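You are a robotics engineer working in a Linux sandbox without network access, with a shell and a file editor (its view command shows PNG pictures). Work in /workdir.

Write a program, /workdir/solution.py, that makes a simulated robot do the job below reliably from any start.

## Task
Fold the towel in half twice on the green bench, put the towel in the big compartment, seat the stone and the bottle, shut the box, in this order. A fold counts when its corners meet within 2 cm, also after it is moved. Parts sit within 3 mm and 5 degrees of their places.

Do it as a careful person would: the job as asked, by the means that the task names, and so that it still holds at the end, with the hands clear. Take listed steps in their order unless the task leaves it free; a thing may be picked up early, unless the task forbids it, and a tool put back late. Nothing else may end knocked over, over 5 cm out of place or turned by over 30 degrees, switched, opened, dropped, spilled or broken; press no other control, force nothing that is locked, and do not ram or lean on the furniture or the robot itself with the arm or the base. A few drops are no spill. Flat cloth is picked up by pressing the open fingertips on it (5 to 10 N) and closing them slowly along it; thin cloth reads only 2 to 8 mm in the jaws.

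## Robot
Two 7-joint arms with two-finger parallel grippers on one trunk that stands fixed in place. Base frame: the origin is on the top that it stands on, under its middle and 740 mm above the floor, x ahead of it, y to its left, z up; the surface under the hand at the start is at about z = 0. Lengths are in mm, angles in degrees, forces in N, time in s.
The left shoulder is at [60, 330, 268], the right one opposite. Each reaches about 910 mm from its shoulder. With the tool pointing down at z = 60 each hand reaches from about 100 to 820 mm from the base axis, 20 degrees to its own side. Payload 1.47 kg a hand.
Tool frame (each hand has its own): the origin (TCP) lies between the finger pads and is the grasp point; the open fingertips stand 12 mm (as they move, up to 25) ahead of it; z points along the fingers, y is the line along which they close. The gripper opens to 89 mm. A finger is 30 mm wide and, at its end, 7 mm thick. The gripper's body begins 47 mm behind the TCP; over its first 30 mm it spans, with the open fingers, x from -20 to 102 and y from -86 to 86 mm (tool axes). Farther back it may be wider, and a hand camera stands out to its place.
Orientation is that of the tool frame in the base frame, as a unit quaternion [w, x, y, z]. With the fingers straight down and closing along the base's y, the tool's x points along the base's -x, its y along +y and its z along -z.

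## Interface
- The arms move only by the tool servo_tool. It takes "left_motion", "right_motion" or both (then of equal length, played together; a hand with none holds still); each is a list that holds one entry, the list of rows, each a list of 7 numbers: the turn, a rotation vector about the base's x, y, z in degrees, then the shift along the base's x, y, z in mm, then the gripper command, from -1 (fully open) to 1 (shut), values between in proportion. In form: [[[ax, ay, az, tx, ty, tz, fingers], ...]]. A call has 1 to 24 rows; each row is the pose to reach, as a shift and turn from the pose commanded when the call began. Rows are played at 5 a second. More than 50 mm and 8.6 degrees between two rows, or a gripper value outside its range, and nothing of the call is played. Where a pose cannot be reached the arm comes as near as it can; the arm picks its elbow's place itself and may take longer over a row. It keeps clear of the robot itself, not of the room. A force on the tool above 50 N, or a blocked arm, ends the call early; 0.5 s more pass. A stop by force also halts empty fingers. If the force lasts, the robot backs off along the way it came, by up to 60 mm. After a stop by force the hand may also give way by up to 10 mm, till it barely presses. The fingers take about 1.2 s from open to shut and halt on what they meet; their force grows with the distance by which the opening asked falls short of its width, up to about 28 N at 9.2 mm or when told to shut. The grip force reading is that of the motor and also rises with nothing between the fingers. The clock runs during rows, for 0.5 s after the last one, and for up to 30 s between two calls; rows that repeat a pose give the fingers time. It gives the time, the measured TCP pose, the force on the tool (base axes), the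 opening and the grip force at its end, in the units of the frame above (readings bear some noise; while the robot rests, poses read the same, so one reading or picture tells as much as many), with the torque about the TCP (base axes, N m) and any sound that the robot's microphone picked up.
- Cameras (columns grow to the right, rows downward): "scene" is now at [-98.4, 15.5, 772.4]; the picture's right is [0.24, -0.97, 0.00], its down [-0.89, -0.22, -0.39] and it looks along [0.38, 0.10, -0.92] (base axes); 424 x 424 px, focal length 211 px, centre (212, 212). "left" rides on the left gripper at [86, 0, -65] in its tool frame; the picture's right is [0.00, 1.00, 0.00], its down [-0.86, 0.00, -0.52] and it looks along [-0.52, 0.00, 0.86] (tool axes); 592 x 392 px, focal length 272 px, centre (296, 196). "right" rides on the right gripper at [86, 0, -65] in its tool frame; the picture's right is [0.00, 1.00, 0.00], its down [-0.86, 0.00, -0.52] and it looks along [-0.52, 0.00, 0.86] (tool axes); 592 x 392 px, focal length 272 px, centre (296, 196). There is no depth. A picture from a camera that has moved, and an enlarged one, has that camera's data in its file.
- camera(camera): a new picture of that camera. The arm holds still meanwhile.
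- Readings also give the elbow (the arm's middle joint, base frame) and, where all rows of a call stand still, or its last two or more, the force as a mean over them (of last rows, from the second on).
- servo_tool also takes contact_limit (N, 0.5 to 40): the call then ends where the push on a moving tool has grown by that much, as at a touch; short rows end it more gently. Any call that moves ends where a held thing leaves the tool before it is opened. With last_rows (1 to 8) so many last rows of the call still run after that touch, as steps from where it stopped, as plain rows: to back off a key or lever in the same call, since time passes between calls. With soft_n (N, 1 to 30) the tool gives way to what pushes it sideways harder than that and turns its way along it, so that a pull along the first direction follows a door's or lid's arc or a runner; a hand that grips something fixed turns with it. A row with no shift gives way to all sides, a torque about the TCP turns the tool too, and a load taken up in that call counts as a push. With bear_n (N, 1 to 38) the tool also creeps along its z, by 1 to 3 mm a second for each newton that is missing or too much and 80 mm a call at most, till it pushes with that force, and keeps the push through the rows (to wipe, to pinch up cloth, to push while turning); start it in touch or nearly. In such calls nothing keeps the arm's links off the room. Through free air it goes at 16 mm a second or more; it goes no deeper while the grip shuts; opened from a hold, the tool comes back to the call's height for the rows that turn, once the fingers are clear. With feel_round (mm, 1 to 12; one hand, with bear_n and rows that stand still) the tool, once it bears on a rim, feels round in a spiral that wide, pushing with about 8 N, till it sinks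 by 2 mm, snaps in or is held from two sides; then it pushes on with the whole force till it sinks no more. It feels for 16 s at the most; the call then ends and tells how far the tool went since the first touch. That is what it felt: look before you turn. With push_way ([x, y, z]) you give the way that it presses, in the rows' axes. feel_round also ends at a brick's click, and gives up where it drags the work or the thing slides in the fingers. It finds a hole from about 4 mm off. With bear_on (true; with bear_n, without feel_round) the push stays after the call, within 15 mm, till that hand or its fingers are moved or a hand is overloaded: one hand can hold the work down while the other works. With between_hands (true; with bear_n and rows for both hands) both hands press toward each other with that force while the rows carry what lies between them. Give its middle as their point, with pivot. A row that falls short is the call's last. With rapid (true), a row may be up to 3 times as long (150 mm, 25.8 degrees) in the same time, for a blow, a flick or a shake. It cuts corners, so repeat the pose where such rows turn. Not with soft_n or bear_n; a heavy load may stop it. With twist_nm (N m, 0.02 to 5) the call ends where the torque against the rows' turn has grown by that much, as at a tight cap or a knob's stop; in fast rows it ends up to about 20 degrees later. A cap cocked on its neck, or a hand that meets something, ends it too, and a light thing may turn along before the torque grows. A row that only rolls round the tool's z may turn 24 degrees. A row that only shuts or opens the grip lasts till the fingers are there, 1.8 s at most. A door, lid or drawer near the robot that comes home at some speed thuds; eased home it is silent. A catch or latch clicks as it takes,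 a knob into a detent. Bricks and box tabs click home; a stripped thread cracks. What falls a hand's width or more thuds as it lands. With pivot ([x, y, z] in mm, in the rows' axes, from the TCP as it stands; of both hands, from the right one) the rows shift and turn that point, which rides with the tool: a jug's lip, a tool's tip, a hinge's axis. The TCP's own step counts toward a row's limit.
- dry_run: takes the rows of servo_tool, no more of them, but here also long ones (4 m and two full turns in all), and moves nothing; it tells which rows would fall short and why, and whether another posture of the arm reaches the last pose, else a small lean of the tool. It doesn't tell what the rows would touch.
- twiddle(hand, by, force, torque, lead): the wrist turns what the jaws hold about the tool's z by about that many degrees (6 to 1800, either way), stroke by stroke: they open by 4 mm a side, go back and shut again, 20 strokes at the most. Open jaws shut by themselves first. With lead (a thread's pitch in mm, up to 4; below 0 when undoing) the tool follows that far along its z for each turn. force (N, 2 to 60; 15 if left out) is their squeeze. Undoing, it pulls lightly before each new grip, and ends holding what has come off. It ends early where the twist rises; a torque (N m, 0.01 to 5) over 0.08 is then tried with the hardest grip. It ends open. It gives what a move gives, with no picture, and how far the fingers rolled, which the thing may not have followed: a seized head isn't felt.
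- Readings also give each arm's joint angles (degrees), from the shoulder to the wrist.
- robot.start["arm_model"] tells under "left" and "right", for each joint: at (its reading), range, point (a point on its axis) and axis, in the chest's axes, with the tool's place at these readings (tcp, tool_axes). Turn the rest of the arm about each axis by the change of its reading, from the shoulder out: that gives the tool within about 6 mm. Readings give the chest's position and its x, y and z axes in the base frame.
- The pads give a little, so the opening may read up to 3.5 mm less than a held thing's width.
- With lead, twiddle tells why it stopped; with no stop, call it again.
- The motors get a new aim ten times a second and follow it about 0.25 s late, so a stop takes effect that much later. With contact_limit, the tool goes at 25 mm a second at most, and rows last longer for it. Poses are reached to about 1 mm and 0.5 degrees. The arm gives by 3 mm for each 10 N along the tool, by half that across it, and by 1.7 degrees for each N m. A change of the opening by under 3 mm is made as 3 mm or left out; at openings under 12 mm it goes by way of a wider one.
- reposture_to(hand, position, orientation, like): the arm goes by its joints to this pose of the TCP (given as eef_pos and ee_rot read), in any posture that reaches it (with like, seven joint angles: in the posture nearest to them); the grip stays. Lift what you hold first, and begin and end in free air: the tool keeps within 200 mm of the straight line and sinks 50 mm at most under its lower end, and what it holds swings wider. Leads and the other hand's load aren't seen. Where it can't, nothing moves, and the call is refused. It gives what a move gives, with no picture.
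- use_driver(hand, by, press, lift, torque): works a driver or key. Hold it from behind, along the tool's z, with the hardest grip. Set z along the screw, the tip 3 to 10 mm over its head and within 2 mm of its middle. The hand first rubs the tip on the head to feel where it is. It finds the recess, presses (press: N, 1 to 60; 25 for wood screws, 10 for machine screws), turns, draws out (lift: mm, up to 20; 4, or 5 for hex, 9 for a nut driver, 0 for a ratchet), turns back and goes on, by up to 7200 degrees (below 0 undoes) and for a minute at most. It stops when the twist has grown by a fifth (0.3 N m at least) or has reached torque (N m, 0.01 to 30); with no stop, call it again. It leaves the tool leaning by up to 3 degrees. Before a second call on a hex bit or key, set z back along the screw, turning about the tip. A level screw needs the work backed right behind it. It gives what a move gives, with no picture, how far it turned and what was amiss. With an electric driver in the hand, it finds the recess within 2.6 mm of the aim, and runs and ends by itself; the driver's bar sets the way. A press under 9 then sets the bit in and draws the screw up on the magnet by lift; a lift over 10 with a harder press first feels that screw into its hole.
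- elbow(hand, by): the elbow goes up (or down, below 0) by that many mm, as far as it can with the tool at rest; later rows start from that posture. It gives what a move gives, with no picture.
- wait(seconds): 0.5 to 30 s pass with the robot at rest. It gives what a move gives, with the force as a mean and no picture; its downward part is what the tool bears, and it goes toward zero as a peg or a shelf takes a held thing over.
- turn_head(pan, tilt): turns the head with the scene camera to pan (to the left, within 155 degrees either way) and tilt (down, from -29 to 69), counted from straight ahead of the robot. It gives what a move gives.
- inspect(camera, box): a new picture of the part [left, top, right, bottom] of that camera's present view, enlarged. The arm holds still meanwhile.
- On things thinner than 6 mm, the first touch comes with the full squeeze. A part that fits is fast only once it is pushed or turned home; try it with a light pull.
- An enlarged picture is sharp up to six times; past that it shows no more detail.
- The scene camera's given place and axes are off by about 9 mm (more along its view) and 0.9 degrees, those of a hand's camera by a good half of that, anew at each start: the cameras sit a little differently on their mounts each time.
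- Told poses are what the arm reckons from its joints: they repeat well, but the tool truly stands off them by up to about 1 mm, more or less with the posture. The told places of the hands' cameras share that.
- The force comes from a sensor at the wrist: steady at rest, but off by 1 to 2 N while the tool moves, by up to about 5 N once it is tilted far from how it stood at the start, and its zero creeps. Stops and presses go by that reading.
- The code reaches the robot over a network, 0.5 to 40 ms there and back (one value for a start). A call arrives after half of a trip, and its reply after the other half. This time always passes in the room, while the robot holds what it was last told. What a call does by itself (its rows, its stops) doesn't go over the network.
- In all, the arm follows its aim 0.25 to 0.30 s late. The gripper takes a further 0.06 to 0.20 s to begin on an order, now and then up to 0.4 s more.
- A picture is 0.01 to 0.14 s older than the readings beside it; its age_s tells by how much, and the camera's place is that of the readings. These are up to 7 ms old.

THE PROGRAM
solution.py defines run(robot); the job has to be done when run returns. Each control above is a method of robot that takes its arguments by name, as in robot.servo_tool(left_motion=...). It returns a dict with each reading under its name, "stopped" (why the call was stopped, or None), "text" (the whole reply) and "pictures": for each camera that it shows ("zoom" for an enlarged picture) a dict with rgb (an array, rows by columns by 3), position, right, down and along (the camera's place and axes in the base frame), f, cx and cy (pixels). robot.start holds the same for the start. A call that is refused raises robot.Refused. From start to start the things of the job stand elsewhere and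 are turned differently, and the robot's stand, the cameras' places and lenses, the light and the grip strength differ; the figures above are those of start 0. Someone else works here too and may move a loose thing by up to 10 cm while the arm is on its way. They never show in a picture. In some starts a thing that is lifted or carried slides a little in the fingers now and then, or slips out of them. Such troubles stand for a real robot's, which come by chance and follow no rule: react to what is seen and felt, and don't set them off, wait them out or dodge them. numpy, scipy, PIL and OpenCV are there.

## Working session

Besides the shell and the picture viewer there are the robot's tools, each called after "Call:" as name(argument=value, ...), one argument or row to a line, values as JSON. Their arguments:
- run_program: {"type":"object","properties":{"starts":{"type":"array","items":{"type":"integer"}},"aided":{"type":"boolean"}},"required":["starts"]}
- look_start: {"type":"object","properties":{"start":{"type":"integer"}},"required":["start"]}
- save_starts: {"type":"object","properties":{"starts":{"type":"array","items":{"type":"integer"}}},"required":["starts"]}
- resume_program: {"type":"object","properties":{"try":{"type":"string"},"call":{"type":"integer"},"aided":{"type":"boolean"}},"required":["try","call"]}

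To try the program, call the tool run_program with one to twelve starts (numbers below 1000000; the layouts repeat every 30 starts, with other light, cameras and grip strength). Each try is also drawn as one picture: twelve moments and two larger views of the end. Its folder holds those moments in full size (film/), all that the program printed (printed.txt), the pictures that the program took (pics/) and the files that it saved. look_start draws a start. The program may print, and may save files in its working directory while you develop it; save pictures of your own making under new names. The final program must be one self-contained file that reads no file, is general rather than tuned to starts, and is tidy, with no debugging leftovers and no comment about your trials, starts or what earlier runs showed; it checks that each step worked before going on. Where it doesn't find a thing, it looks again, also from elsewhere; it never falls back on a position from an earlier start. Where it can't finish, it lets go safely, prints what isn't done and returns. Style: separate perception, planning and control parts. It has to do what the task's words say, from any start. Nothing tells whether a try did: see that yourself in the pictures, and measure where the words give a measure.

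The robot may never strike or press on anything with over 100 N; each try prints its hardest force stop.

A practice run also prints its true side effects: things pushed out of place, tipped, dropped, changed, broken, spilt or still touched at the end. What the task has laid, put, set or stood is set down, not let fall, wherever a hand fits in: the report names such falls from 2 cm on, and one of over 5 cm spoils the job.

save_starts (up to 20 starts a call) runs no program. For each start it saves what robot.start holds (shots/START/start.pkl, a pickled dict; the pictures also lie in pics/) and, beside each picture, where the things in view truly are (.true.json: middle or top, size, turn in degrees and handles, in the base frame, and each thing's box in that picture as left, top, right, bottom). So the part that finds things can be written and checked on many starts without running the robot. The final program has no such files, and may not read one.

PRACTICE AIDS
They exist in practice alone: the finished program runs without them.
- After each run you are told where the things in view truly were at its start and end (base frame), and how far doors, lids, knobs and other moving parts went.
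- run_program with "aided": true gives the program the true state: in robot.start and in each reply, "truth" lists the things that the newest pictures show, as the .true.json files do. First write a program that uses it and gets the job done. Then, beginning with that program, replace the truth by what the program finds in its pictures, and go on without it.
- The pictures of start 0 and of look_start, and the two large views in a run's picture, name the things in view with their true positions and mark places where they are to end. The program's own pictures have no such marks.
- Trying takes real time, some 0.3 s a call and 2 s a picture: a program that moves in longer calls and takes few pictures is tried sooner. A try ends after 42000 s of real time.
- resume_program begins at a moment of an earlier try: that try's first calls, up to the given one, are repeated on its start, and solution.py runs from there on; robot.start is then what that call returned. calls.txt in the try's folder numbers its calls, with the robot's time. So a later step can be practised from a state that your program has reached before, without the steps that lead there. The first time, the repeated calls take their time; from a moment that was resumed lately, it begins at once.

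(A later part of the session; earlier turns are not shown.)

View /workdir/start0/pics/000_scene.png

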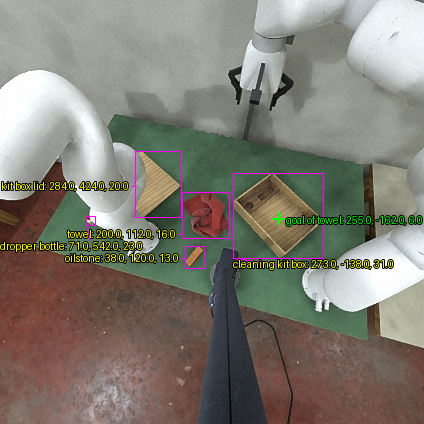

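```bash
cd /workdir && cp -r src src_v1 && cat > /tmp/edit1.py <<'EOF'
import sys; sys.path.insert(0,'/workdir/dev')
from ed import *
sub('a_head.py','TOWEL_SIDE = 305.0','TOWEL_SIDE = 300.0')
sub('a_head.py','''def turn(axis, angle):''','''def placed(frames, along, across=0.0, turned=0.0):
    """The frames that lie ahead of and to the left of the given ones. A frame on the bench is (x, y, facing)."""
    ahead = direction(frames[..., 2])
    return np.concatenate([frames[..., :2] + along * ahead + across * left_of(ahead), frames[..., 2:3] + turned], -1)


def turn(axis, angle):''')
between('g_strokes.py','''# Every step with the towel is a stroke''','''@dataclass(frozen=True)
class Jaw:''','''# Every step with the towel is a stroke: the jaws bite an edge, lift the towel till it hangs,
# take it to a station and lay it down there. Only the second fold, the flip, is made where
# the towel lies. The frame of a bite faces from the edge into the cloth. A jaw's state is
# its frame, then its height and its tilt.
# ======================================================================================

BITE_DEPTH, CORNER_ROOM, LEAST_SPAN = 15.0, 50.0, 88.0
FULL_SPAN = TOWEL_SIDE - 2 * CORNER_ROOM
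HALF_SIDE = TOWEL_SIDE / 2
SPANS = (LEAST_SPAN, 145.0, FULL_SPAN)
BERTH = {"stone": 50.0, "bottle": 80.0, "lid": 12.0}
TILTS = (0.0, 20.0, -20.0, 40.0, -40.0)


''')
between('g_strokes.py','''@dataclass(frozen=True)
class Stroke:''','''def unfolding_holds''','''@dataclass(frozen=True)
class Rub:
    """How the fingertips go from a `first` to a `last` opening while they press on the cloth.

    The jaw goes ahead by the part `drift` of that change, and its rear finger stands lower by `heel`.
    """
    first: float
    last: float
    drift: float
    heel: float
    force: float

    @property
    def openings(self):
        return np.r_[[self.first] * 3, np.linspace(self.first, self.last, 11), self.last]

    def state(self, frames, opening, height=6.0):
        tilt = np.degrees(np.arctan2(self.heel, max(opening + 7, 15)))
        return np.array([(*frame, height, tilt) for frame in placed(frames, self.drift * abs(opening - self.first))])


BITES = {"spread": Rub(48.0, 0.0, 0.2, 1.2, 8.0), "halve": Rub(46.0, 0.0, 0.2, 1.2, 8.0),
         "flip": Rub(55.0, 0.0, 0.35, 2.0, 8.0), "stow": Rub(70.0, 0.0, 0.35, 3.0, 8.0)}
WIPE = Rub(14.0, 88.0, 0.5, 5.0, 4.0)


@dataclass(frozen=True)
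class Stroke:
    """`kind` is "spread", "halve", "flip" or "stow"; the jaws hold at `offsets` to the left of the station."""
    kind: str
    offsets: tuple
    width: float
    length: float = TOWEL_SIDE

    @property
    def span(self):
        return self.offsets[0] - self.offsets[-1]

    @property
    def way(self):
        """(along, height) of the jaws at the station."""
        if self.kind == "spread":
            return (self.length, 360.0 - 0.3 * self.span), (self.length - 215.0, 115.0), (0.0, 6.0)
        if self.kind == "halve":
            return (-25.0, 285.0), (215.0, 115.0), (110.0, 85.0), (31.0, 7.0)
        if self.kind == "flip":
            angles = np.linspace(0, np.pi, 21)
            return tuple(zip(34 + (self.length - 76) * (1 - np.cos(angles)) / 2, 8 + 105 * np.sin(angles) ** 1.4))
        return (55.0, 280.0), (65.0, 200.0), (20.0, 150.0), (-40.0, 80.0), (-60.0, 16.0)

    @property
    def sheet(self):
        """The part of the bench that the cloth sweeps, in the station's frame."""
        first, last = (-25.0, self.length - 10) if self.kind == "spread" else (-25.0, 185.0)
        return Rect(np.array([(first + last) / 2, 0.0]), 0.0, (last - first, self.width))

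    @property
    def stances(self):
        """The ways to put the hands on the bites, which are listed from left to right."""
        if not self.span:
            return [(Jaw(hand, side),) for hand in HANDS for side in (1, -1)]
        lean = float(np.interp(self.span, (LEAST_SPAN, 180), (24, 0)))
        ways = [(1, lean / 2, -1, lean / 2), (1, 0.0, -1, max(lean, 16.0)), (1, max(lean, 16.0), -1, 0.0)]
        ways += [(side, 0.0, side, 0.0) for side in (1, -1) if self.span > 180]
        return [(Jaw(hands[0], *way[:2]), Jaw(hands[1], *way[2:])) for hands in (HANDS, HANDS[::-1]) for way in ways]

    def state(self, station, along, height):
        return np.array([(*placed(station, along, offset), height, 0.0) for offset in self.offsets])

    def next_holds(self, frames):
        """The holds that the towel offers once this stroke has laid it at these stations."""
        if self.kind == "halve":
            return [flipping_hold(placed(frames, 0.0, end * HALF_SIDE, -90 * end), end) for end in (1, -1)]
        if self.kind == "flip":
            return [stowing_hold(placed(frames, self.length, 0.0, 135 * np.sign(self.offsets[0])))]
        holds = []
        for end in (1, -1) if self.kind == "spread" else ():
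            inside = end * (self.width / 2 - BITE_DEPTH)
            if not self.span:
                holds.append(Hold(spreading(LEAST_SPAN, end), [placed(frames, 200 + along * end, end * 50, -90 * end) for along in (44, -44)]))
            elif end * sum(self.offsets) >= 0:
                holds.append(Hold(HALVE, [placed(frames, 130 + along * end, inside, -90 * end) for along in (95, -95)]))
        if self.span >= FULL_SPAN:
            holds.append(Hold(HALVE, [placed(frames, self.length - 50, -offset, 180) for offset in HALVE.offsets]))
        return holds


@dataclass
class Hold:
    """The frames of the bites for a stroke, a cost for how little it promises and, for a flip, its station."""
    stroke: Stroke
    bites: list
    cost: float = 0.0
    station: np.ndarray = None


def spreading(span, end, length=325.0):
    """The stroke that lays the towel out from jaws `span` apart, with a corner by the left (end 1) or the right one."""
    width = min(TOWEL_SIDE, span + 150.0)
    outer = min(width / 2 - CORNER_ROOM, span) if span < FULL_SPAN else span / 2
    return Stroke("spread", tuple(sorted({end * outer, end * (outer - span)}, reverse=True)), width, length)


HALVE = Stroke("halve", (FULL_SPAN / 2, -FULL_SPAN / 2), TOWEL_SIDE)
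STOW = Stroke("stow", (0.0,), HALF_SIDE)


def flipping_hold(station, side, length=TOWEL_SIDE):
    """`station` faces from one pair of tips of the halved towel to the other, with the cloth on its left (side 1) or right."""
    offset = side * HALF_SIDE / 2
    return Hold(Stroke("flip", (offset,), HALF_SIDE, length), [placed(station, BITE_DEPTH, offset)], station=station)


def stowing_hold(tips):
    """`tips` faces from the four tips of the folded towel to its middle."""
    return Hold(STOW, [placed(tips, 21.0)])


''')
between('g_strokes.py','def folded_holds','def arm_margin','''def folded_holds(towel, stroke, station):
    """The next holds on a towel that a stroke has folded at a station; none if its outline is not that of the fold."""
    middle = np.r_[towel.prism.centre, station[2] + wrap(towel.prism.yaw - station[2], 90.0)]
    size = np.ptp(np.percentile(towel.seen_from(middle), (8, 92), axis=0), axis=0)
    excess = size - (HALF_SIDE, stroke.width)
    note("folded?", excess, towel.area / size.prod())
    if (excess > 22).any() or (excess < -22).any() or not 0.9 < towel.area / size.prod() < 1.06:
        return []
    if stroke.kind == "flip":
        side = np.sign(stroke.offsets[0])
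        return [stowing_hold(towel.square_corner(placed(middle, size[0] / 2, -side * size[1] / 2, 135 * side)))]
    tips = {end: towel.square_corner(placed(middle, -size[0] / 2, end * size[1] / 2, -45 * end))[:2] for end in (1, -1)}
    holds = [flipping_hold(np.r_[tips[end], heading(tips[-end] - tips[end])], end, norm(tips[1] - tips[-1])) for end in tips]
    return [replace(hold, bites=[placed(bite, towel.edge_ahead(bite, 15.0) + BITE_DEPTH) for bite in hold.bites]) for hold in holds]


''')
sub('g_strokes.py','''        middle = self.carry[-2][:, :2].mean(0)
        spots = [towel.outline, middle + 0.3 * self.stroke.width * direction(np.arange(0, 360, 45))]
        spots += [jaw.pose(state).outward(gripper_points(56.0))[:36, :2] for jaw, state in zip(self.stance, self.carry[0])]
        if self.stroke.kind == "stow":
            del spots[1]
        else:
            spots += [np.array([placed(self.station, *corner)[:2] for corner in self.stroke.sheet.corners()])]
''','''        spots = [towel.outline]
        spots += [jaw.pose(state).outward(gripper_points(56.0))[:36, :2] for jaw, state in zip(self.stance, self.carry[0])]
        if self.stroke.kind in ("spread", "halve"):
            spots += [self.carry[-2][:, :2].mean(0) + 0.3 * self.stroke.width * direction(np.arange(0, 360, 45)),
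                      np.array([placed(self.station, *corner)[:2] for corner in self.stroke.sheet.corners()])]
''')
sub('g_strokes.py','''        height = hold.stroke.way[0][1] * (0.6 if hold.stroke.kind in ("spread", "halve") else 0.9)
        bitten, margin, winding = poise(stance, hold.bites, 0.0, TILTS[:1], self.room, 56.0)
        lifted, good = bitten.copy(), margin > 0
        ahead = np.mean([direction(frames[good, 2]) for frames in hold.bites], axis=0) * 0.2 * height
''','''        inward, height = hold.stroke.way[0][1] * np.array((0.3, 0.95) if hold.stroke is STOW else (0.12, 0.6))
        bitten, margin, winding = poise(stance, hold.bites, 0.0, TILTS[:1], self.room, BITES[hold.stroke.kind].first + 6)
        lifted, good = bitten.copy(), margin > 0
        ahead = inward * np.mean([direction(frames[good, 2]) for frames in hold.bites], axis=0)
''')
sub('g_strokes.py','''    def _total_costs(self, stroke, stance):''','''    def _flipping(self, hold, stance):
        """What it costs a stance to make the flips of a hold."""
        keys = (BITE_DEPTH, 0.0, 60.0), (*hold.stroke.way[10], 3.0), (hold.stroke.length - 35, 0.0, FULL_OPENING)
        _, margins, turns = zip(*(poise(stance, [placed(hold.station, along, *hold.stroke.offsets)], height, TILTS[:1], self.room, opening)
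                                  for along, height, opening in keys))
        return tightness(np.min(margins, axis=0) * (np.ptp(turns, axis=0)[0] == 0))

    def _sequels(self, stroke, frames):
        """Each stroke and stance that can next carry the towel off these stations, with the costs and windings of its bite."""
        for hold in stroke.next_holds(frames):
            flipping = 0.0
            if hold.stroke.kind == "flip":
                flipping = np.min([self._flipping(hold, stance) for stance in hold.stroke.stances], axis=0)
                hold, = hold.stroke.next_holds(hold.station)
            for stance in hold.stroke.stances:
                _, cost, winding = self._taking(hold, stance)
                yield hold.stroke, stance, flipping + cost, winding

    def _total_costs(self, stroke, stance):''')
sub('g_strokes.py','''                self.bitings[stroke, stance] = [(hold.stroke, later, *self._taking(hold, later)[1:])
                                                for hold in stroke.next_holds(frames) for later in hold.stroke.stances]
''','''                self.bitings[stroke, stance] = list(self._sequels(stroke, frames))
''')
sub('g_strokes.py','''    def courses(self, holds):
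        """Courses for these holds, the most promising first."""
        options = []
''','''    def courses(self, holds):
        """Courses for these holds, the most promising first."""
        flips = [course for hold in holds if hold.stroke.kind == "flip" for course in self._flips(hold)]
        yield from sorted(flips, key=lambda course: course.cost)
        yield from self._carries([hold for hold in holds if hold.stroke.kind != "flip"])

    def _flips(self, hold):
        stowing = next(self._carries(hold.stroke.next_holds(hold.station)), None)
        states = [np.r_[hold.bites[0], 0.0, 0.0][None]] + [hold.stroke.state(hold.station, *key) for key in hold.stroke.way]
        for jaw, in hold.stroke.stances if stowing else ():
            joints = upright_posture(jaw.hand, jaw.pose(states[0][0]))
            cost = hold.cost + stowing.cost + self._flipping(replace(hold, station=hold.station[None]), (jaw,))[0]
            if np.isfinite(cost + joints[0]) and way_margin((jaw,), {jaw.hand: joints}, states[::3], self.room) > 0:
                yield Course(hold.stroke, (jaw,), hold.station, states[:17], states[17:], cost)

    def _carries(self, holds):
        options = []
''')
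sub('d_towel.py','''    def is_seen_by(self, view):''','''    def seen_from(self, frame):
        return Rect(frame[:2], frame[2], (0, 0)).inward(self.outline)

    def edge_ahead(self, frame, lane):
        """How far ahead of a frame the cloth begins, within `lane` to either side; negative if the frame lies on it."""
        ahead, aside = self.seen_from(frame).T
        facing = np.abs(wrap(self.inward(np.arange(len(ahead)), 6) - frame[2])) < 50
        chosen = self.free & facing & (np.abs(aside) < lane)
        if chosen.sum() < 8:
            raise Trouble("an edge of the towel is not where it should be")
        return np.median(ahead[chosen])

    def square_corner(self, guess):
        """The frame at which two edges would meet; like the `guess`, it faces into the cloth between them."""
        ahead = [self.edge_ahead(placed(placed(guess, 0.0, 0.0, 45 * side), 0.0, -40.0 * side), 25.0) for side in (1, -1)]
        return placed(guess, (ahead[0] + ahead[1]) / np.sqrt(2), (ahead[0] - ahead[1]) / np.sqrt(2))

    def is_seen_by(self, view):''')
between('h_control.py','''    def play(self, paths''','''    def move(self, goals''','''    def play(self, paths, openings=None, may_slip=False, **options):
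        """Plays a list of poses for each given hand. Returns whether a touch that was asked for ended it.

        With `may_slip` the hands go on when something leaves their fingers.
        """
        count = max(len(path) for path in paths.values())
        paths = {hand: list(path) + [path[-1]] * (count - len(path)) for hand, path in paths.items()}
        grips = {hand: np.broadcast_to((openings or self.opening)[hand], count) for hand in paths}
        first = 0
        while first < count:
            part = slice(first, min(first + self.ROWS_PER_CALL, count))
            motions = {f"{hand}_motion": self._rows(hand, paths[hand][part], grips[hand][part]) for hand in paths}
            try:
                self.reply = self.robot.servo_tool(**motions, **options)
            except self.robot.Refused as refusal:
                raise Trouble(f"a move was refused: {refusal}")
            stopped = self.reply["stopped"] or ""
            fell_short = "out of reach" in self.reply["text"]
            slipped = re.search(r"row (\\d+).*left the tool", stopped)
            first = min(first + max(int(slipped[1]), 1), part.stop) if slipped else part.stop
            for hand in paths:
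                self.opening[hand] = float(grips[hand][first - 1])
                lost = stopped or fell_short or "bear_n" in options or "soft_n" in options
                self.aim[hand] = self.pose(hand) if lost else paths[hand][first - 1]
            if "as much as was asked" in stopped or "feel_round" in options:
                return True
            if may_slip and "left the tool" in stopped:
                self.move({hand: paths[hand][first - 1] for hand in paths}, may_slip=True)
            elif stopped or fell_short:
                raise Trouble(stopped or "out of reach")
        return False

''')
sub('a_head.py','import itertools\n','import itertools\nimport re\n')
sub('h_control.py','''        self.play({hand: [self.aim[hand]] * rows for hand in openings}, ramps)''','''        self.play({hand: [self.aim[hand]] * rows for hand in openings}, ramps, may_slip=True)''')
sub('h_control.py','''            self.arms.move(low)
''','''            self.arms.move(low, may_slip=True)
''')
between('h_control.py','''        """Takes the hands out of the way, first''','''    def look_at''','''        """Takes the hands out of the way; where one is in the other's way, it parts them first."""
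        self.rise(*hands)
        order = sorted(hands, key=lambda hand: norm(self.arms.aim[hand].point - SHOULDER[hand]))
        for tries_left in range(5, -1, -1):
            try:
                for hand in order:
                    self.go(hand, resting_posture(hand))
                return
            except Trouble:
                self.arms.refused[:] = [(arm, joints) for arm, joints in self.arms.refused if (joints != resting_posture(arm)).any()]
                if not tries_left:
                    raise
                self._give_way(hand)
                order = [other(hand), hand]

    def _give_way(self, hand):
        """Shifts a hand a little, the way that gives its arm the most room."""
        arms = self.arms
        goals = [arms.aim[hand].shifted(40 * unit(way)) for way in itertools.product((-1, 0, 1), (-1, 0, 1), (0, 1))]
        postures = np.array([follow(hand, arms.joints(hand), [goal])[0] for goal in goals])
        margins = np.minimum(posture_gap(hand, postures, self.room, arms.joints(other(hand))), 20 * joint_slack(postures))
        with contextlib.suppress(Trouble):
            arms.move({hand: goals[margins.argmax()]}, step=15.0, may_slip=True)

''')
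sub('a_head.py','import copy\n','import contextlib\nimport copy\n')
EOF
python3 /tmp/edit1.py && cat > src/j_folder.py <<'EOF'


class Folder:
    """Handles the towel."""

    def __init__(self, place, packer):
        self.place, self.arms, self.eyes, self.packer = place, place.arms, place.eyes, packer
        self.planner = StrokePlanner(place.room, place.things["box"])
        self.stance = self.state = None
        self.failed_bites = []

    @property
    def hands(self):
        return [jaw.hand for jaw in self.stance]

    @property
    def joints(self):
        return {hand: self.arms.joints(hand) for hand in self.hands}

    @property
    def span(self):
        return norm(self.state[0, :2] - self.state[-1, :2])

    @property
    def holding(self):
        return [self.arms.opening[hand] < 1 and self.arms.width(hand) > 0.8 for hand in self.hands]

    def _check_grip(self):
        if not all(self.holding):
            raise Trouble("the towel is not in the fingers")

    def _see(self, hand):
        return Towel([self.eyes.look(hand)], self.place.bench)

    def _play(self, states, openings=None, **options):
        openings = [self.arms.opening[self.hands[0]]] * len(states) if openings is None else openings
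        paths = {jaw.hand: [jaw.pose(state[index], max(opening, 3.0)) for state, opening in zip(states, openings)]
                 for index, jaw in enumerate(self.stance)}
        touched = self.arms.play(paths, dict.fromkeys(paths, openings), may_slip=True, **options)
        self.state = states[-1].copy()
        return touched

    def _glide(self, states, step, settle=0, **options):
        return self._play([*glide([self.state, *states], step), *[states[-1]] * settle], **options)

    def _at_height(self, height):
        return np.c_[self.state[:, :3], np.full(len(self.state), height), self.state[:, 4]]

    def _choose(self, holds):
        """The best course for one of the holds, with the loose things taken out of its way."""
        place = self.place
        holds = [replace(hold, cost=hold.cost + 25 * sum(norm(bite[:2] - spot) < 30 for bite in hold.bites for spot in self.failed_bites))
                 for hold in holds]
        self.planner.mind(place.room)
        for course in self.planner.courses(holds):
            approach = plan_approach(course, place.room.without(*SEATS))
            if approach:
                for name in SEATS:
                    self._clear(name, course)
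                return course, approach
        raise Trouble("the hands do not get at the towel")

    def _clear(self, name, course):
        place = self.place
        berth = BERTH[name] if course.stroke.kind in ("spread", "halve") else BERTH[name] / 4
        for _ in range(6):
            if name not in place.things or course.sweeps(place.towel, place.things[name].prism.lattice(15)).min() > berth:
                return
            with contextlib.suppress(Trouble):
                place.measure(name)
                self.packer.put_aside(name, lambda thing: plan_parking(thing, course, place.towel, place.room))

    def _touch(self, frames, rub):
        """Brings the fingertips down on the cloth."""
        self._glide([rub.state(frames, rub.first, 44.0)], 20.0, settle=1)
        self._glide([rub.state(frames, rub.first)], 6.0, contact_limit=6.0)
        tips = [self.arms.pose(jaw.hand).point - jaw.pose(state, rub.first).point for jaw, state in zip(self.stance, self.state)]
        if np.max(tips, axis=0)[2] > 14:
            raise Trouble("the fingers met something under the towel")

    def _rub(self, frames, rub):
        self._play([rub.state(frames, opening) for opening in rub.openings], rub.openings, bear_n=rub.force)

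    def _bite(self, course, approach):
        arms, place, rub, frames = self.arms, self.place, BITES[course.stroke.kind], course.carry[0][:, :3]
        place.rest(other(approach[0][0]))
        place.rise(approach[0][0])
        arms.grip({hand: rub.first for hand, _ in approach})
        self.failed_bites += list(frames[:, :2])
        for hand, joints in approach:
            place.go(hand, joints)
        self.stance, self.state = course.stance, course.carry[0] + [0, 0, 0, 75.0, 0]
        arms.move({jaw.hand: jaw.pose(state, rub.first) for jaw, state in zip(self.stance, self.state)}, step=20.0)
        self._touch(frames, rub)
        if not place.towel.is_seen_by(self.eyes.look(self.hands[0])):
            raise Trouble("the towel is not where it was")
        self._rub(frames, rub)
        self._play([self.state] * 2)
        note("bitten", [(arms.width(hand), arms.reply[hand + "_gripper_force"]) for hand in self.hands])
        self._check_grip()
        if max(map(arms.width, self.hands)) > 20:
            raise Trouble("the fingers hold more than cloth")
        self.failed_bites = []

    def _stretch(self, most):
        """Draws the jaws apart till the edge is taut. Returns their span, or None if it stays slack."""
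        start, room = self.state, self.planner.room
        spans = np.arange(most, self.span, -12.0)
        span = next((span for span in spans if way_margin(self.stance, self.joints, [start, widened(start, span)], room) > 0), None)
        if span is None or not self._glide([widened(start, span)], 1.8, contact_limit=3.0):
            return None
        tips = [self.arms.pose(hand).outward([0, 0, tip_length(3.0)])[:2] for hand in self.hands]
        self.state = widened(start, norm(tips[0] - tips[1]) - 2.0)
        self.arms.move({jaw.hand: jaw.pose(state) for jaw, state in zip(self.stance, self.state)}, may_slip=True)
        return norm(tips[0] - tips[1])

    def _course_for_span(self, course):
        """Stretches the held edge. Returns the course that suits how long it turns out to be."""
        stroke = course.stroke
        span = self._stretch(FULL_SPAN + 19)
        note("span", span)
        if stroke.kind == "halve" and span and span > FULL_SPAN - 11:
            return course
        held, end = self.span, 1 if sum(stroke.offsets) >= 0 else -1
        for width, length in itertools.product([width for width in SPANS[::-1] if width < held + 25], (325.0, 240.0)):
            start = widened(self.state, min(width, held))
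            onward = self.planner.onward(spreading(width, end, length), self.stance, [self.state, start], self.joints)
            if onward:
                self._glide([widened(state, min(width, held)) for state in onward.carry[1:]], 32.0, settle=2)
                return onward
        return course

    def _land(self, landing, edges, target):
        """Lays the held edge down so that the lower half, from its `edges` to the crease, has the `target` length."""
        back = np.sign(direction(edges[0][2]) @ direction(landing[0, 2]))
        for tries_left in (2, 1, 0):
            self._glide([np.c_[placed(landing, 15.0 * back), landing[:, 3:] + [28.0, 0]], landing], 14.0, settle=1)
            self._check_grip()
            towels = [self._see(hand) for hand in self.hands]
            excess = np.array([-towel.edge_ahead(placed(edge, 0.0, 0.0, 180), 40.0) - target for towel, edge in zip(towels, edges)])
            note("LANDED", excess + target, [round(towel.edge_ahead(edge, 60.0), 1) for towel, edge in zip(towels, edges)])
            if np.abs(excess).max() < LAND_TOL or not tries_left:
                return
            self._glide([np.c_[placed(landing, 15.0 * back), landing[:, 3:] + [28.0, 0]]], 14.0)
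            landing = widened(np.c_[placed(landing, 2 * back * excess.clip(-10, 10)[:, None] * -1), landing[:, 3:]], self.span)

    def _halve(self, course):
        """Lays the lower half on the bench and the held edge on its edge."""
        station, span = course.station, self.span
        self._glide([widened(state, span) for state in course.lay[:-1]], 24.0, settle=1)
        corners = [self._see(hand).corner_near(placed(station, 0.0, side * HALF_SIDE)[:2], station[2] - 45 * side, 75.0)
                   for hand, side in zip(self.hands, (1, -1))]
        note("resting", [corner and (corner.point, round(corner.merit, 2)) for corner in corners])
        if None in corners:
            self._glide([widened(course.lay[-1], span)], 20.0)
            raise Trouble("the lower corners of the towel do not lie flat")
        left, right = (corner.point for corner in corners)
        station = np.r_[(left + right) / 2, station[2] + wrap(heading(left_of(right - left)) - station[2])]
        tw("aim", station)
        self._land(widened(HALVE.state(station, *HALVE.way[-1]), span), HALVE.state(station, 0.0, 0.0)[:, :3], HALVE_LENGTH)
        return station

    def _flip(self, course):
        """Lays the held end on the other one and wipes it flat."""
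        stroke, station = course.stroke, course.station
        side = np.sign(stroke.offsets[0])
        tips = self._see(self.hands[0]).square_corner(placed(station, stroke.length, 0.0, 135 * side))
        note("flip shift", tips[:2] - placed(station, stroke.length)[:2])
        station = placed(np.r_[tips[:2], station[2]], -stroke.length)
        tw("aim", placed(station, stroke.length))
        self._land(stroke.state(station, *stroke.way[-1]), [placed(station, stroke.length, *stroke.offsets, 180)], FLIP_LENGTH)
        self._release(50.0)
        for inside in (120.0, 85.0):
            self.eyes.look(self.hands[0]); tw("wipe", placed(station, stroke.length))
            frames = stroke.state(station, stroke.length - inside + 10.0, 0.0)[:, :3]
            self._glide([WIPE.state(frames, WIPE.first, 70.0)], 30.0)
            self._play([self.state], [WIPE.first])
            self._touch(frames, WIPE)
            self._rub(frames, WIPE)
            self._glide([self._at_height(70.0)], 20.0)
        return station

    def _release(self, opening):
        self._play([self.state] * 5, np.linspace(0, opening, 6)[1:])
        self._glide([self._at_height(70.0)], 15.0)

    def _lay(self, course):
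        """Lays the hanging towel down. Returns the stroke that was made and the frame at which it was."""
        if course.stroke.span and all(self.holding):
            course = self._course_for_span(course)
        if course.stroke.kind in ("halve", "flip") and all(self.holding):
            return course.stroke, (self._halve if course.stroke is HALVE else self._flip)(course)
        self._glide([widened(state, min(self.span, course.stroke.span + 10)) for state in course.lay], 20.0, settle=1)
        self._check_grip()
        return course.stroke, course.station

    def let_go(self, opening=56.0):
        """Opens the fingers close over whatever is under them and takes the hands up."""
        arms = self.arms
        if not self.stance:
            return
        for hand in itertools.compress(self.hands, self.holding):
            if arms.aim[hand].point[2] > 60:
                with contextlib.suppress(Trouble):
                    arms.move({hand: arms.aim[hand].at(50.0)}, step=10.0, may_slip=True, contact_limit=6.0)
        hands, self.stance = self.hands, None
        arms.grip({hand: max(opening, arms.opening[hand]) for hand in hands}, rows=4)
        middle = np.mean([arms.aim[hand].point for hand in hands], axis=0)
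        with contextlib.suppress(Trouble):
            arms.move({hand: arms.aim[hand].shifted(max(100 - middle[2], 1.0) * UP) for hand in hands}, step=20.0, may_slip=True)
            arms.move({hand: arms.aim[hand].shifted(25 * UP + 20 * unit(arms.aim[hand].point - middle)) for hand in hands}, may_slip=True)

    def make(self, holds):
        """Makes the stroke of the best of these holds. Returns it with the frame at which the towel was laid."""
        course, approach = self._choose(holds)
        note("COURSE", course.stroke, course.stance, course.cost, course.carry[0][:, :3].round().tolist(), course.station)
        try:
            self._bite(course, approach)
            self._glide(course.carry[1:], 32.0, settle=2)
            return self._lay(course)
        finally:
            self.let_go(30.0 if course.stroke is STOW else 56.0)
EOF
python3 dev/build.py; cd dev; cat > /tmp/hdr.py <<'EOF'
EOF
grep -n "note" views.py truth.py | head; time python3 p1.py 0 3 6 9
```

```text
0 spread:34 l+1/12,r-1/12 (22s) | halve:16 r+1/0,l+1/0 (22s) | flip:7 r-1/0 (23s) | stow:5 r+1/0 (23s)
3 spread:45 r+1/24,l-1/0 (17s) | halve:21 r+1/0,l-1/16 (19s) | flip:10 r+1/0 (19s) | stow:5 r-1/0 (20s)
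6 spread:43 r+1/12,l-1/12 (23s) | halve:15 r+1/0,l-1/0 (24s) | flip:7 r+1/0 (25s) | stow:5 r-1/0 (26s)
9 spread:41 r+1/12,l-1/12 (15s) | halve:24 r+1/0,l-1/16 (17s) | flip:9 r+1/0 (18s) | stow:5 r+1/0 (18s)
real	1m27.700s
user	1m24.880s
sys	0m0.714s
```

```bash
cd /workdir && python3 - <<'EOF'
import sys; sys.path.insert(0,'/workdir/dev')
from ed import *
sub('j_folder.py','np.abs(excess).max() < LAND_TOL','np.abs(excess).max() < (2.0 if len(edges) == 1 else 99)')
sub('j_folder.py','''

class Folder:''','''

HALVE_LENGTH, FLIP_LENGTH = 152.0, 156.5


class Folder:''')
EOF
cat > dev/cloth.py <<'EOF'
def KK(): return np.array(_S['truth']['towel']['own_corners'], float)
def tw(tag, frame=None):
    t = _S['truth'].get('towel')
    if t:
        K = KK(); D = np.sort(norm(K[:, None] - K)[np.triu_indices(4, 1)]).round().astype(int).tolist()
        L = K if frame is None else np.c_[Rect(frame[:2], frame[2], (0, 0)).inward(K), K[:, 2]]
        note('TOWEL', tag, 'open', t['lies_open'], 'top', t['top_z'], L.round().astype(int).tolist(), 'dist', D)
        return D
def keep(place, stroke=None, station=None):
    pickle.dump(dict(bench=vars(place.bench), wall=place.wall, things={n: vars(t.pose) for n, t in place.things.items()}, mounts=place.eyes.mounts, stroke=stroke and (vars(stroke), station)), open(f"s{_S['calls']:03d}.pkl", 'wb'))
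trace(globals(), 'plan_parking')
def run(robot):
    place = _S['place'] = Workplace(Spy(robot)); hist = []
    try:
        place.survey(); note('bench', place.bench, place.wall, brief(list(place.things.values())))
        packer = _S['packer'] = Packer(place); folder = Folder(place, packer)
        near = stroke = station = None
        for k in range(10):
            try:
                towel = place.find_towel(near); near = towel.prism.centre; keep(place, stroke, station)
                D = tw('seen ' + (stroke.kind if stroke else ''), stroke and (placed(station, stroke.length) if stroke.kind == 'flip' else station))
                if stroke and stroke.kind != 'spread':
                    hist.append(D[1] if stroke.kind == 'halve' else D[5])
                    for p in ([placed(station, stroke.length - 20, stroke.offsets[0] / 3)] if stroke.kind == 'flip' else [placed(station, 20., s * 130) for s in (1, -1)]):
                        place.look_at(at_height(p[:2], 0.), 250.); note('CLOSEUP', stroke.kind, p)
                holds = stroke and stroke.kind != 'spread' and folded_holds(towel, stroke, station) or unfolding_holds(towel)
                stroke = None
                stroke, station = folder.make(holds); hist.append(stroke.kind)
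                near = placed(station, 225., *stroke.offsets)[:2] if stroke.kind == 'flip' else placed(station, stroke.sheet.centre[0])[:2]
                if stroke.kind == 'stow':
                    place.look_at(at_height(station[:2], 20.), 300.); hist.append(tw('stowed', station)[5]); keep(place, stroke, station); break
            except Trouble as e: hist.append(str(e)[:30]); near = stroke = None
        print('DONE', hist)
    except Exception: note(traceback.format_exc()); print(traceback.format_exc()[-300:], hist)
EOF
python3 dev/build.py dev/tail.py dev/cloth.py
```

```text
(no output)
```

Call:
run_program(
  starts=[0,1,2,4],
  aided=true,
)

```text
start 0: the program ran to its end; ended at 844 s after 318 calls; force stops 0; side effects: none; picture: runs/080_start0/film.png
truly, at the start (base frame, mm): towel middle [200.0, 112.0, 16.0], its own corners [[180.0, 106.0, 1.0], [164.0, 37.0, 12.0], [151.0, 84.0, 24.0], [236.0, 231.0, 1.0]], 26% lying open; green bench top [274.0, 112.0, 0.0], turned -90.0 degrees; big compartment top [255.0, -162.0, 6.0], turned -37.0 degrees; cleaning kit box middle [273.0, -138.0, 31.0], turned -37.0 degrees; oilstone middle [38.0, 120.0, 13.0], turned 157.0 degrees; dropper bottle middle [71.0, 542.0, 23.0], turned 163.0 degrees; kit box lid middle [284.0, 424.0, 20.0], turned -29.0 degrees
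truly, at the end (base frame, mm): towel middle [343.0, 176.0, 3.0], its own corners [[306.0, 384.0, 9.0], [146.0, 140.0, 1.0], [388.0, -27.0, 8.0], [506.0, 220.0, 1.0]], 94% lying open; green bench top [274.0, 112.0, 0.0], turned -90.0 degrees; big compartment top [255.0, -162.0, 6.0], turned -37.0 degrees; cleaning kit box middle [273.0, -138.0, 31.0], turned -37.0 degrees; oilstone middle [502.0, 575.0, 13.0], turned -24.0 degrees; dropper bottle middle [71.0, 542.0, 23.0], turned 163.0 degrees; kit box lid middle [303.0, 594.0, 20.0], turned 91.0 degrees
DONE ['spread', 'spread', 'spread', 'spread', 'spread', 'spread', 'spread', 'spread', 'spread', 'spread']

start 1: the program ran to its end; ended at 807 s after 330 calls; force stops 0; side effects: none; picture: runs/080_start1/film.png
truly, at the start (base frame, mm): towel middle [238.0, -217.0, 16.0], its own corners [[220.0, -220.0, 1.0], [170.0, -253.0, 15.0], [188.0, -258.0, 22.0], [314.0, -128.0, 1.0]], 28% lying open; green bench top [283.0, -219.0, 0.0], turned -91.0 degrees; cleaning kit box middle [173.0, -586.0, 31.0], turned -38.0 degrees; oilstone middle [55.0, -127.0, 13.0], turned 38.0 degrees; kit box lid middle [391.0, 21.0, 20.0], turned 170.0 degrees
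truly, at the end (base frame, mm): towel middle [370.0, 70.0, 8.0], its own corners [[446.0, -9.0, 2.0], [264.0, -18.0, 1.0], [431.0, -10.0, 24.0], [467.0, -2.0, 1.0]], 34% lying open; green bench top [283.0, -219.0, 0.0], turned -91.0 degrees; cleaning kit box middle [173.0, -586.0, 31.0], turned -38.0 degrees; oilstone middle [55.0, -127.0, 13.0], turned 38.0 degrees; dropper bottle middle [535.0, -418.0, 23.0], turned -2.0 degrees; kit box lid middle [478.0, -651.0, 20.0], turned 5.0 degrees
DONE ['spread', 'spread', 'spread', 'spread', 'halve', 27, 'an edge of the towel is not wh', 'spread', 'spread', 'spread', 'spread']

start 2: the program ran to its end; ended at 745 s after 325 calls; force stops 0; side effects: none; picture: runs/080_start2/film.png
truly, at the start (base frame, mm): towel middle [263.0, -210.0, 16.0], its own corners [[285.0, -199.0, 1.0], [306.0, -176.0, 23.0], [284.0, -136.0, 14.0], [218.0, -295.0, 1.0]], 28% lying open; green bench top [126.0, -187.0, 0.0], turned 89.0 degrees; big compartment top [328.0, 191.0, 6.0], turned 164.0 degrees; cleaning kit box middle [320.0, 162.0, 31.0], turned 164.0 degrees; oilstone middle [425.0, -170.0, 13.0], turned -143.0 degrees; dropper bottle middle [346.0, -352.0, 23.0], turned -98.0 degrees; kit box lid middle [41.0, -532.0, 20.0], turned 89.0 degrees
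truly, at the end (base frame, mm): towel middle [310.0, -179.0, 10.0], its own corners [[197.0, -49.0, 17.0], [321.0, -129.0, 1.0], [373.0, -337.0, 1.0], [204.0, -280.0, 10.0]], 54% lying open; green bench top [126.0, -187.0, 0.0], turned 89.0 degrees; big compartment top [328.0, 191.0, 6.0], turned 164.0 degrees; cleaning kit box middle [320.0, 162.0, 31.0], turned 164.0 degrees; oilstone middle [327.0, -645.0, 13.0], turned -143.0 degrees; dropper bottle middle [260.0, -538.0, 23.0], turned -9.0 degrees; kit box lid middle [41.0, -532.0, 20.0], turned 89.0 degrees
DONE ['out of reach', 'spread', 'out of reach', 'spread', 'spread', 'out of reach', 'spread', 'spread', 'spread', 'spread']

start 4: the program ran to its end; ended at 755 s after 324 calls; force stops 0; side effects: none; picture: runs/080_start4/film.png
truly, at the start (base frame, mm): towel middle [258.0, -100.0, 17.0], its own corners [[274.0, -101.0, 1.0], [311.0, -44.0, 6.0], [302.0, -35.0, 6.0], [199.0, -192.0, 1.0]], 26% lying open; green bench top [172.0, -148.0, 0.0], turned 93.0 degrees; big compartment top [274.0, 177.0, 6.0], turned -132.0 degrees; cleaning kit box middle [297.0, 156.0, 31.0], turned -132.0 degrees; oilstone middle [435.0, -209.0, 13.0], turned 27.0 degrees; dropper bottle middle [230.0, -328.0, 23.0], turned -27.0 degrees; kit box lid middle [255.0, -597.0, 20.0], turned 80.0 degrees
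truly, at the end (base frame, mm): towel middle [359.0, -143.0, 12.0], its own corners [[238.0, -179.0, 1.0], [346.0, -217.0, 6.0], [447.0, -280.0, 9.0], [374.0, -132.0, 1.0]], 34% lying open; green bench top [172.0, -148.0, 0.0], turned 93.0 degrees; big compartment top [274.0, 177.0, 6.0], turned -132.0 degrees; cleaning kit box middle [297.0, 156.0, 31.0], turned -132.0 degrees; oilstone middle [-26.0, -620.0, 13.0], turned -108.0 degrees; dropper bottle middle [445.0, -665.0, 23.0], turned 152.0 degrees; kit box lid middle [255.0, -597.0, 20.0], turned 80.0 degrees
DONE ['spread', 'halve', 41, 'an edge of the towel is not wh', 'spread', 'out of reach', 'spread', 'out of reach', 'out of reach', 'spread', 'spread']
```

```bash
cd /workdir; cat dev/views.py dev/show.py; W=230 dev/logs.sh "TOWEL seen|COURSE|span|TROUBLE|TEXT|STOP" | sed -e 's/Stroke(kind=//; s/Jaw(hand=//g; s/offsets=//; s/side=//g; s/lean=\([0-9]*\)[.0-9]*/\1/g; s/width=[0-9.]*, length=//' | head -75
```

```text
from truth import *
import pickle,glob,sys,os
np.set_printoptions(precision=2,suppress=True,linewidth=200)
def load(f):
    d=pickle.load(open(f,'rb')); v=View(d['pic'],d['mount']); v.d=d
    v.truth={t['name']:t for t in d['truth'] or []}
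    v.tool={h:Pose(np.array(p),np.array(a)) for h,(p,a,w) in d['tool'].items()}; v.width={h:w for h,(p,a,w) in d['tool'].items()}
    v.cam=d['cam']; v.file=f
    return v
def run_views(r):
    return [load(f) for f in sorted(glob.glob(f'/workdir/runs/{r}/v*.pkl'))]
def true_thing(v,n):
    t=v.truth.get(NAMES[n])
    return t and Thing(n,standing(t['centre'],t['yaw'],t['centre'][2]-t['size'][2]/2))
def save(ims,cols=3,out='/workdir/dev/m.png'):
    h=max(i.shape[0] for i in ims); w=max(i.shape[1] for i in ims)
    ims=[np.pad(i,((0,h-i.shape[0]),(0,w-i.shape[1]),(0,0))) for i in ims]
    while len(ims)%cols: ims.append(np.zeros_like(ims[0]))
    cv2.imwrite(out,np.vstack([np.hstack(ims[i:i+cols]) for i in range(0,len(ims),cols)])[...,::-1])
from views import *
r=sys.argv[1]; nums=[int(a) for a in sys.argv[2:]]
ims=[]
for n in nums:
    v=load(f'/workdir/runs/{r}/v{n:03d}.pkl'); im=np.ascontiguousarray(v.rgb.astype(np.uint8))
    t=v.truth.get('towel')
    if t:
        for i,k in enumerate(t['own_corners']):
            p=v.project(np.array(k,float))
            if v.holds(p): cv2.circle(im,tuple(int(x) for x in p),3,(0,255,255),1); cv2.putText(im,str(i),(int(p[0])+4,int(p[1])),0,0.4,(255,255,255))
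    cv2.putText(im,f'{n} {v.cam}',(5,15),0,0.5,(255,255,0)); ims.append(im)
save(ims,3)
== 080_start0
[38 60s] TOWEL seen  open 0.26 top 56.0 [[180, 106, 1], [164, 37, 12], [151, 84, 24], [236, 231, 1]] dist [43, 50, 72, 137, 171, 207]
[39 60s] TROUBLE a posture was refused: it found no way there; nothing moved
[80 156s] COURSE 'spread', (0.0,), 325.0) ('right', 1, 0),) 73.98 [[265.0, 187.0, -133.0]] [176.  88.  30.]
[102 208s] TOWEL seen spread open 0.45 top 64.0 [[215, -47, 1], [322, 45, 4], [95, 12, 1], [-24, -45, 1]] dist [132, 134, 141, 229, 239, 357]
[102 208s] COURSE 'spread', (100.0, -100.0), 325.0) ('right', 1, 16), 'left', -1, 0)) 56.38 [[216.0, 67.0, 117.0], [389.0, 170.0, 130.0]] [352.  66.
[115 264s] span None
[125 301s] TOWEL seen spread open 0.92 top 26.0 [[35, -104, 1], [272, -155, 5], [277, 151, 2], [-25, 142, 1]] dist [242, 253, 302, 306, 352, 420]
[125 301s] COURSE 'spread', (100.0, -100.0), 325.0) ('right', 1, 0), 'left', -1, 0)) 34.24 [[462.0, 90.0, 153.0], [494.0, 289.0, 178.0]] [506. 264. 
[139 344s] span 214.22
[149 389s] TOWEL seen spread open 0.9 top 29.0 [[-5, 95, 1], [-23, -141, 1], [269, -100, 2], [221, 201, 3]] dist [237, 250, 295, 305, 336, 420]
[149 389s] COURSE 'spread', (100.0, -100.0), 325.0) ('right', -1, 0), 'left', -1, 0)) 64.59 [[519.0, 158.0, -188.0], [512.0, 359.0, -171.0]] [ 440. 
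[164 451s] span 211.33
[178 480s] TOWEL seen spread open 0.87 top 32.0 [[-6, 93, 1], [-23, -146, 1], [273, -97, 2], [208, 200, 1]] dist [239, 240, 300, 303, 338, 416]
[178 480s] COURSE 'spread', (19.0, -69.0), 325.0) ('right', 1, 24), 'left', -1, 0)) 63.04 [[380.0, 272.0, -109.0], [295.0, 301.0, -109.0]] [ 484.  3
[192 521s] span 87.09
[202 542s] TOWEL seen spread open 0.53 top 38.0 [[250, 100, 13], [99, 34, 1], [-25, -112, 1], [217, -51, 1]] dist [146, 155, 165, 192, 250, 348]
[202 542s] COURSE 'spread', (69.0, -19.0), 325.0) ('right', 1, 12), 'left', -1, 12)) 66.0 [[406.0, 187.0, 118.0], [480.0, 238.0, 138.0]] [440.  66. 
[216 580s] span 89.26
[227 604s] TOWEL seen spread open 0.65 top 37.0 [[105, 116, 1], [-37, 47, 1], [55, -84, 1], [236, 47, 1]] dist [148, 158, 160, 206, 223, 273]
[227 604s] COURSE 'spread', (47.5, -97.5), 325.0) ('left', 1, 16), 'right', -1, 0)) 86.59 [[288.0, 226.0, -27.0], [307.0, 81.0, 27.0]] [264. 330. -1
[239 635s] span None
[250 658s] TOWEL seen spread open 0.65 top 36.0 [[33, -22, 3], [60, -127, 1], [273, -67, 1], [101, 95, 2]] dist [108, 136, 221, 226, 236, 244]
[250 658s] COURSE 'spread', (97.5, -47.5), 325.0) ('right', 1, 4), 'left', -1, 4)) 40.98 [[477.0, 234.0, -153.0], [413.0
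[264 694s] span 161.08
[274 720s] TOWEL seen spread open 0.86 top 23.0 [[275, -128, 13], [261, 139, 1], [-16, 151, 6], [42, -55, 1]] dist [215, 244, 268, 277, 293, 403]
[274 720s] COURSE 'halve', (100.0, -100.0), 300.0) ('right', -1, 0), 'left', -1, 0)) 75.76 [[378.0, 74.0, 110.0], [500.0, 246.0, 164.0]] [352. 132. 
[287 765s] span None
[298 791s] TOWEL seen spread open 0.92 top 21.0 [[248, 160, 11], [-16, 110, 1], [-18, -160, 1], [236, -114, 1]] dist [258, 269, 270, 274, 336, 416]
[298 791s] COURSE 'spread', (100.0, -100.0), 325.0) ('right', -1, 0), 'left', -1, 0)) 54.52 [[390.0, 125.0, 169.0], [429.0, 321.0, 176.0]] [484. 176
[312 828s] span 205.48
== 080_start1
[36 59s] TOWEL seen  open 0.28 top 58.0 [[220, -220, 1], [170, -253, 15], [188, -258, 22], [314, -128, 1]] dist [20, 54, 62, 132, 182, 191]
[36 59s] COURSE 'spread', (0.0,), 325.0) ('right', 1, 0),) 73.32 [[318.0, -178.0, -160.0]] [ 396. -462.   90.]
[57 141s] TOWEL seen spread open 0.45 top 34.0 [[213, -55, 1], [327, -63, 1], [117, 24, 1], [-26, -35, 1]] dist [114, 124, 155, 227, 240, 354]
[80 212s] COURSE 'spread', (100.0, -100.0), 325.0) ('right', 1, 0), 'left', -1, 0)) 70.28 [[429.0, -439.0, 173.0], [442.0, -239.0, 176.0]] [ 418. -3
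[94 237s] span 214.57
[106 270s] TOWEL seen spread open 0.46 top 34.0 [[-8, -89, 1], [-34, -147, 1], [151, -66, 1], [-2, 149, 3]] dist [63, 161, 202, 238, 265, 298]
[130 321s] COURSE 'spread', (97.5, -47.5), 325.0) ('left', 1, 0), 'right', -1, 16)) 77.69 [[332.0, -204.0, -27.0], [295.0, -345.0, 5.0]] [220.  44. 
[145 350s] span 150.5
[157 398s] TOWEL seen spread open 0.86 top 27.0 [[250, -96, 1], [220, 171, 1], [-12, 146, 1], [-5, -143, 1]] dist [233, 259, 269, 289, 356, 386]
[157 398s] COURSE 'spread', (100.0, -100.0), 325.0) ('right', -1, 0), 'left', -1, 0)) 56.29 [[271.0, -81.0, 98.0], [450.0, 8.0, 115.0]] [308. -44.  
[171 440s] span 202.73
[183 468s] TOWEL seen spread open 0.96 top 15.0 [[-28, -155, 2], [275, -160, 1], [267, 142, 1], [-23, 125, 1]] dist [280, 291, 302, 303, 413, 418]
[183 468s] COURSE 'halve', (100.0, -100.0), 300.0) ('right', 1, 0), 'left', -1, 0)) 36.77 [[263.0, -113.0, 110.0], [445.0, -60.0, 104.0]] [286. -44.
[197 510s] span 195.81
[211 531s] TOWEL seen halve open 0.5 top 21.0 [[-5, -146, 1], [11, 150, 14], [5, 141, 6], [20, -136, 3]] dist [13, 27, 277, 286, 287, 297]
[218 543s] COURSE 'flip', (75.0,), np.float64(309.9328652571837)) ('left', -1, 0),) 7.19 [[160.0, 31.0, -2.0]] [143.2 -43.3  -2.2]
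[232 570s] TROUBLE an edge of the towel is not where it should be
[240 584s] TOWEL seen  open 0.34 top 31.0 [[441, -55, 1], [264, -65, 1], [397, 15, 13], [430, -29, 3]] dist [28, 56, 84, 156, 170, 177]
[240 584s] COURSE 'spread', (69.0, -19.0), 325.0) ('left', 1, 12), 'right', -1, 12)) 53.46 [[401.0, 84.0, -92.0], [312.0, 85.0, -87.0]] [352.  88. -
[253 617s] span 89.24
[262 637s] TOWEL seen spread open 0.32 top 32.0 [[104, 115, 1], [157, -69, 1], [128, 85, 20], [104, 120, 2]] dist [5, 43, 46, 158, 191, 196]
[262 637s] COURSE 'spread', (69.0, -19.0), 325.0) ('right', 1, 12), 'left', -1, 12)) 52.96 [[423.0, 93.0, -88.0], [335.0, 84.0, -76.0]] [ 374.  198.
[275 670s] span 93.64
[286 695s] TOWEL seen spread open 0.31 top 29.0 [[106, 101, 1], [139, -88, 1], [121, 66, 14], [96, 107, 2]] dist [12, 40, 49, 156, 192, 200]
[286 695s] COURSE 'spread', (69.0, -19.0), 325.0) ('left', 1, 12), 'right', -1, 12)) 52.19 [[396.0, -33.0, -94.0], [306.0, -27.0, -95.0]] [352.  88.
[301 731s] span 96.79
[311 752s] TOWEL seen spread open 0.32 top 32.0 [[118, 101, 1], [148, -80, 1], [120, 74, 22], [110, 107, 2]] dist [10, 34, 40, 158, 183, 191]
[311 752s] COURSE 'spread', (69.0, -19.0), 325.0) ('left', 1, 12), 'right', -1, 12)) 52.33 [[423.0, 103.0, -92.0], [334.0, 112.0, -97.0]] [ 374.  13
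[325 787s] span 95.42
== 080_start2
[43 77s] TOWEL seen  open 0.28 top 54.0 [[285, -199, 1], [306, -176, 23], [284, -136, 14], [218, -295, 1]] dist [38, 47, 64, 117, 150, 173]
[80 162s] COURSE 'spread', (0.0,), 325.0) ('left', 1, 0),) 112.02 [[338.0, -237.0, 161.0]] [ 286. -286.  120.]
[92 184s] TEXT left hand out of reach, approached as far as the arm can: row 15 (row 15: the arm would meet the other arm; short by 6.0 mm and 0.0 degrees)
[92 187s] TROUBLE out of reach
[103 209s] TOWEL seen  open 0.24 top 53.0 [[235, -165, 1], [152, -105, 1], [44, -36, 14], [111, -138, 10]] dist [53, 102, 122, 127, 129, 231]
[103 209s] COURSE 'spread', (0.0,), 325.0) ('left', -1, 0),) 101.23 [[216.0, -179.0, 130.0]] [ 330. -242.  135.]
[120 254s] TOWEL seen spread open 0.34 top 48.0 [[41, -8, 1], [143, 6, 1], [243, 135, 15], [158, 25, 2]] dist [25, 103, 122, 139, 164, 248]
[120 254s] COURSE 'spread', (0.0,), 325.0) ('left', -1, 0),) 79.85 [[205.0, -122.0, -67.0]] [ 110. -132.    0.]
[129 285s] TEXT left hand out of reach, approached as far as the arm can: row 7 (row 7: the arm would meet the other arm; short by 32.0 mm and 1.0 degrees)
[129 287s] TROUBLE out of reach
[140 311s] TOWEL seen  open 0.23 top 49.0 [[306, -207, 1], [219, -117, 1], [207, -110, 1], [198, -175, 17]] dist [14, 64, 68, 114, 125, 139]
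[140 311s] COURSE 'spread', (0.0,), 325.0) ('left', -1, 0),) 89.48 [[144.0, -158.0, 27.0]] [ 110. -132.    0.]
[158 350s] TOWEL seen spread open 0.31 top 35.0 [[250, -46, 1], [175, -53, 3], [65, 82, 1], [203, 8, 7]] dist [67, 72, 75, 157, 174, 225]
```

```bash
cd /workdir/dev && cat > seen.py <<'EOF'
from views import *
import re, lib
lib.note=lambda *a:None
def seen_states(r):
    """(call, views, state, bites, label)"""
    L=open(f'/workdir/runs/{r}/log.txt').read().split('\n'); out=[]
    vs=sorted(int(os.path.basename(f)[1:4]) for f in glob.glob(f'/workdir/runs/{r}/v*.pkl'))
    for f in sorted(glob.glob(f'/workdir/runs/{r}/s*.pkl')):
        n=int(os.path.basename(f)[1:4]); st=pickle.load(open(f,'rb'))
        i=[k for k,l in enumerate(L) if l.startswith(f'[{n} ') and 'TOWEL seen' in l]
        nxt=None
        for l in L[i[0]+1:] if i else []:
            if 'TOWEL seen' in l: break
            if 'COURSE' in l: nxt=l; break
        bites=eval(re.search(r'(\[\[.*\]\])',nxt)[1]) if nxt else []
        kind=re.search(r"kind='(\w+)'",nxt)[1] if nxt else ''
        out.append((n,[load(f'/workdir/runs/{r}/v{n:03d}.pkl')],st,bites,kind))
    return out
def top(v,c,half=230,cell=1.25):
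    g=Grid(c,half,cell); im=np.ascontiguousarray(np.clip(g.show(v,v.rgb,1.5)*1.3,0,255).astype(np.uint8)[::-1]); H=im.shape[0]
    def P(p): q=g.cells(np.asarray(p,float)); q[...,1]=H-1-q[...,1]; return q.round().astype(np.int32) if q.ndim>1 else tuple(int(x) for x in q.round())
    return im,P
if __name__=='__main__':
  ims=[]
  for r in sys.argv[1:]:
    for n,views,st,bites,kind in seen_states(r):
        try: T=Towel(views,Rect(**st['bench']))
        except Trouble: continue
        im,P=top(views[0],T.prism.centre,cell=1.55)
        for c in T.corners[:5]: cv2.circle(im,P(c.point),3,(0,255,255)); cv2.putText(im,f'{c.merit:.1f}'[1:],P(c.point),0,0.4,(255,255,255))
        for k in views[0].truth.get('towel',{}).get('own_corners',[]): cv2.circle(im,P(k),2,(255,255,0),-1)
        for b in bites: cv2.line(im,P(placed(np.array(b),-20)[:2]),P(placed(np.array(b),20)[:2]),(0,0,255),2)
        cv2.putText(im,f'{r[9:]}:{n} {kind}',(3,14),0,0.5,(255,255,0)); ims.append(im)
  save(ims,5)
EOF
python3 seen.py 080_start0 080_start1
```

```text
(no output)
```

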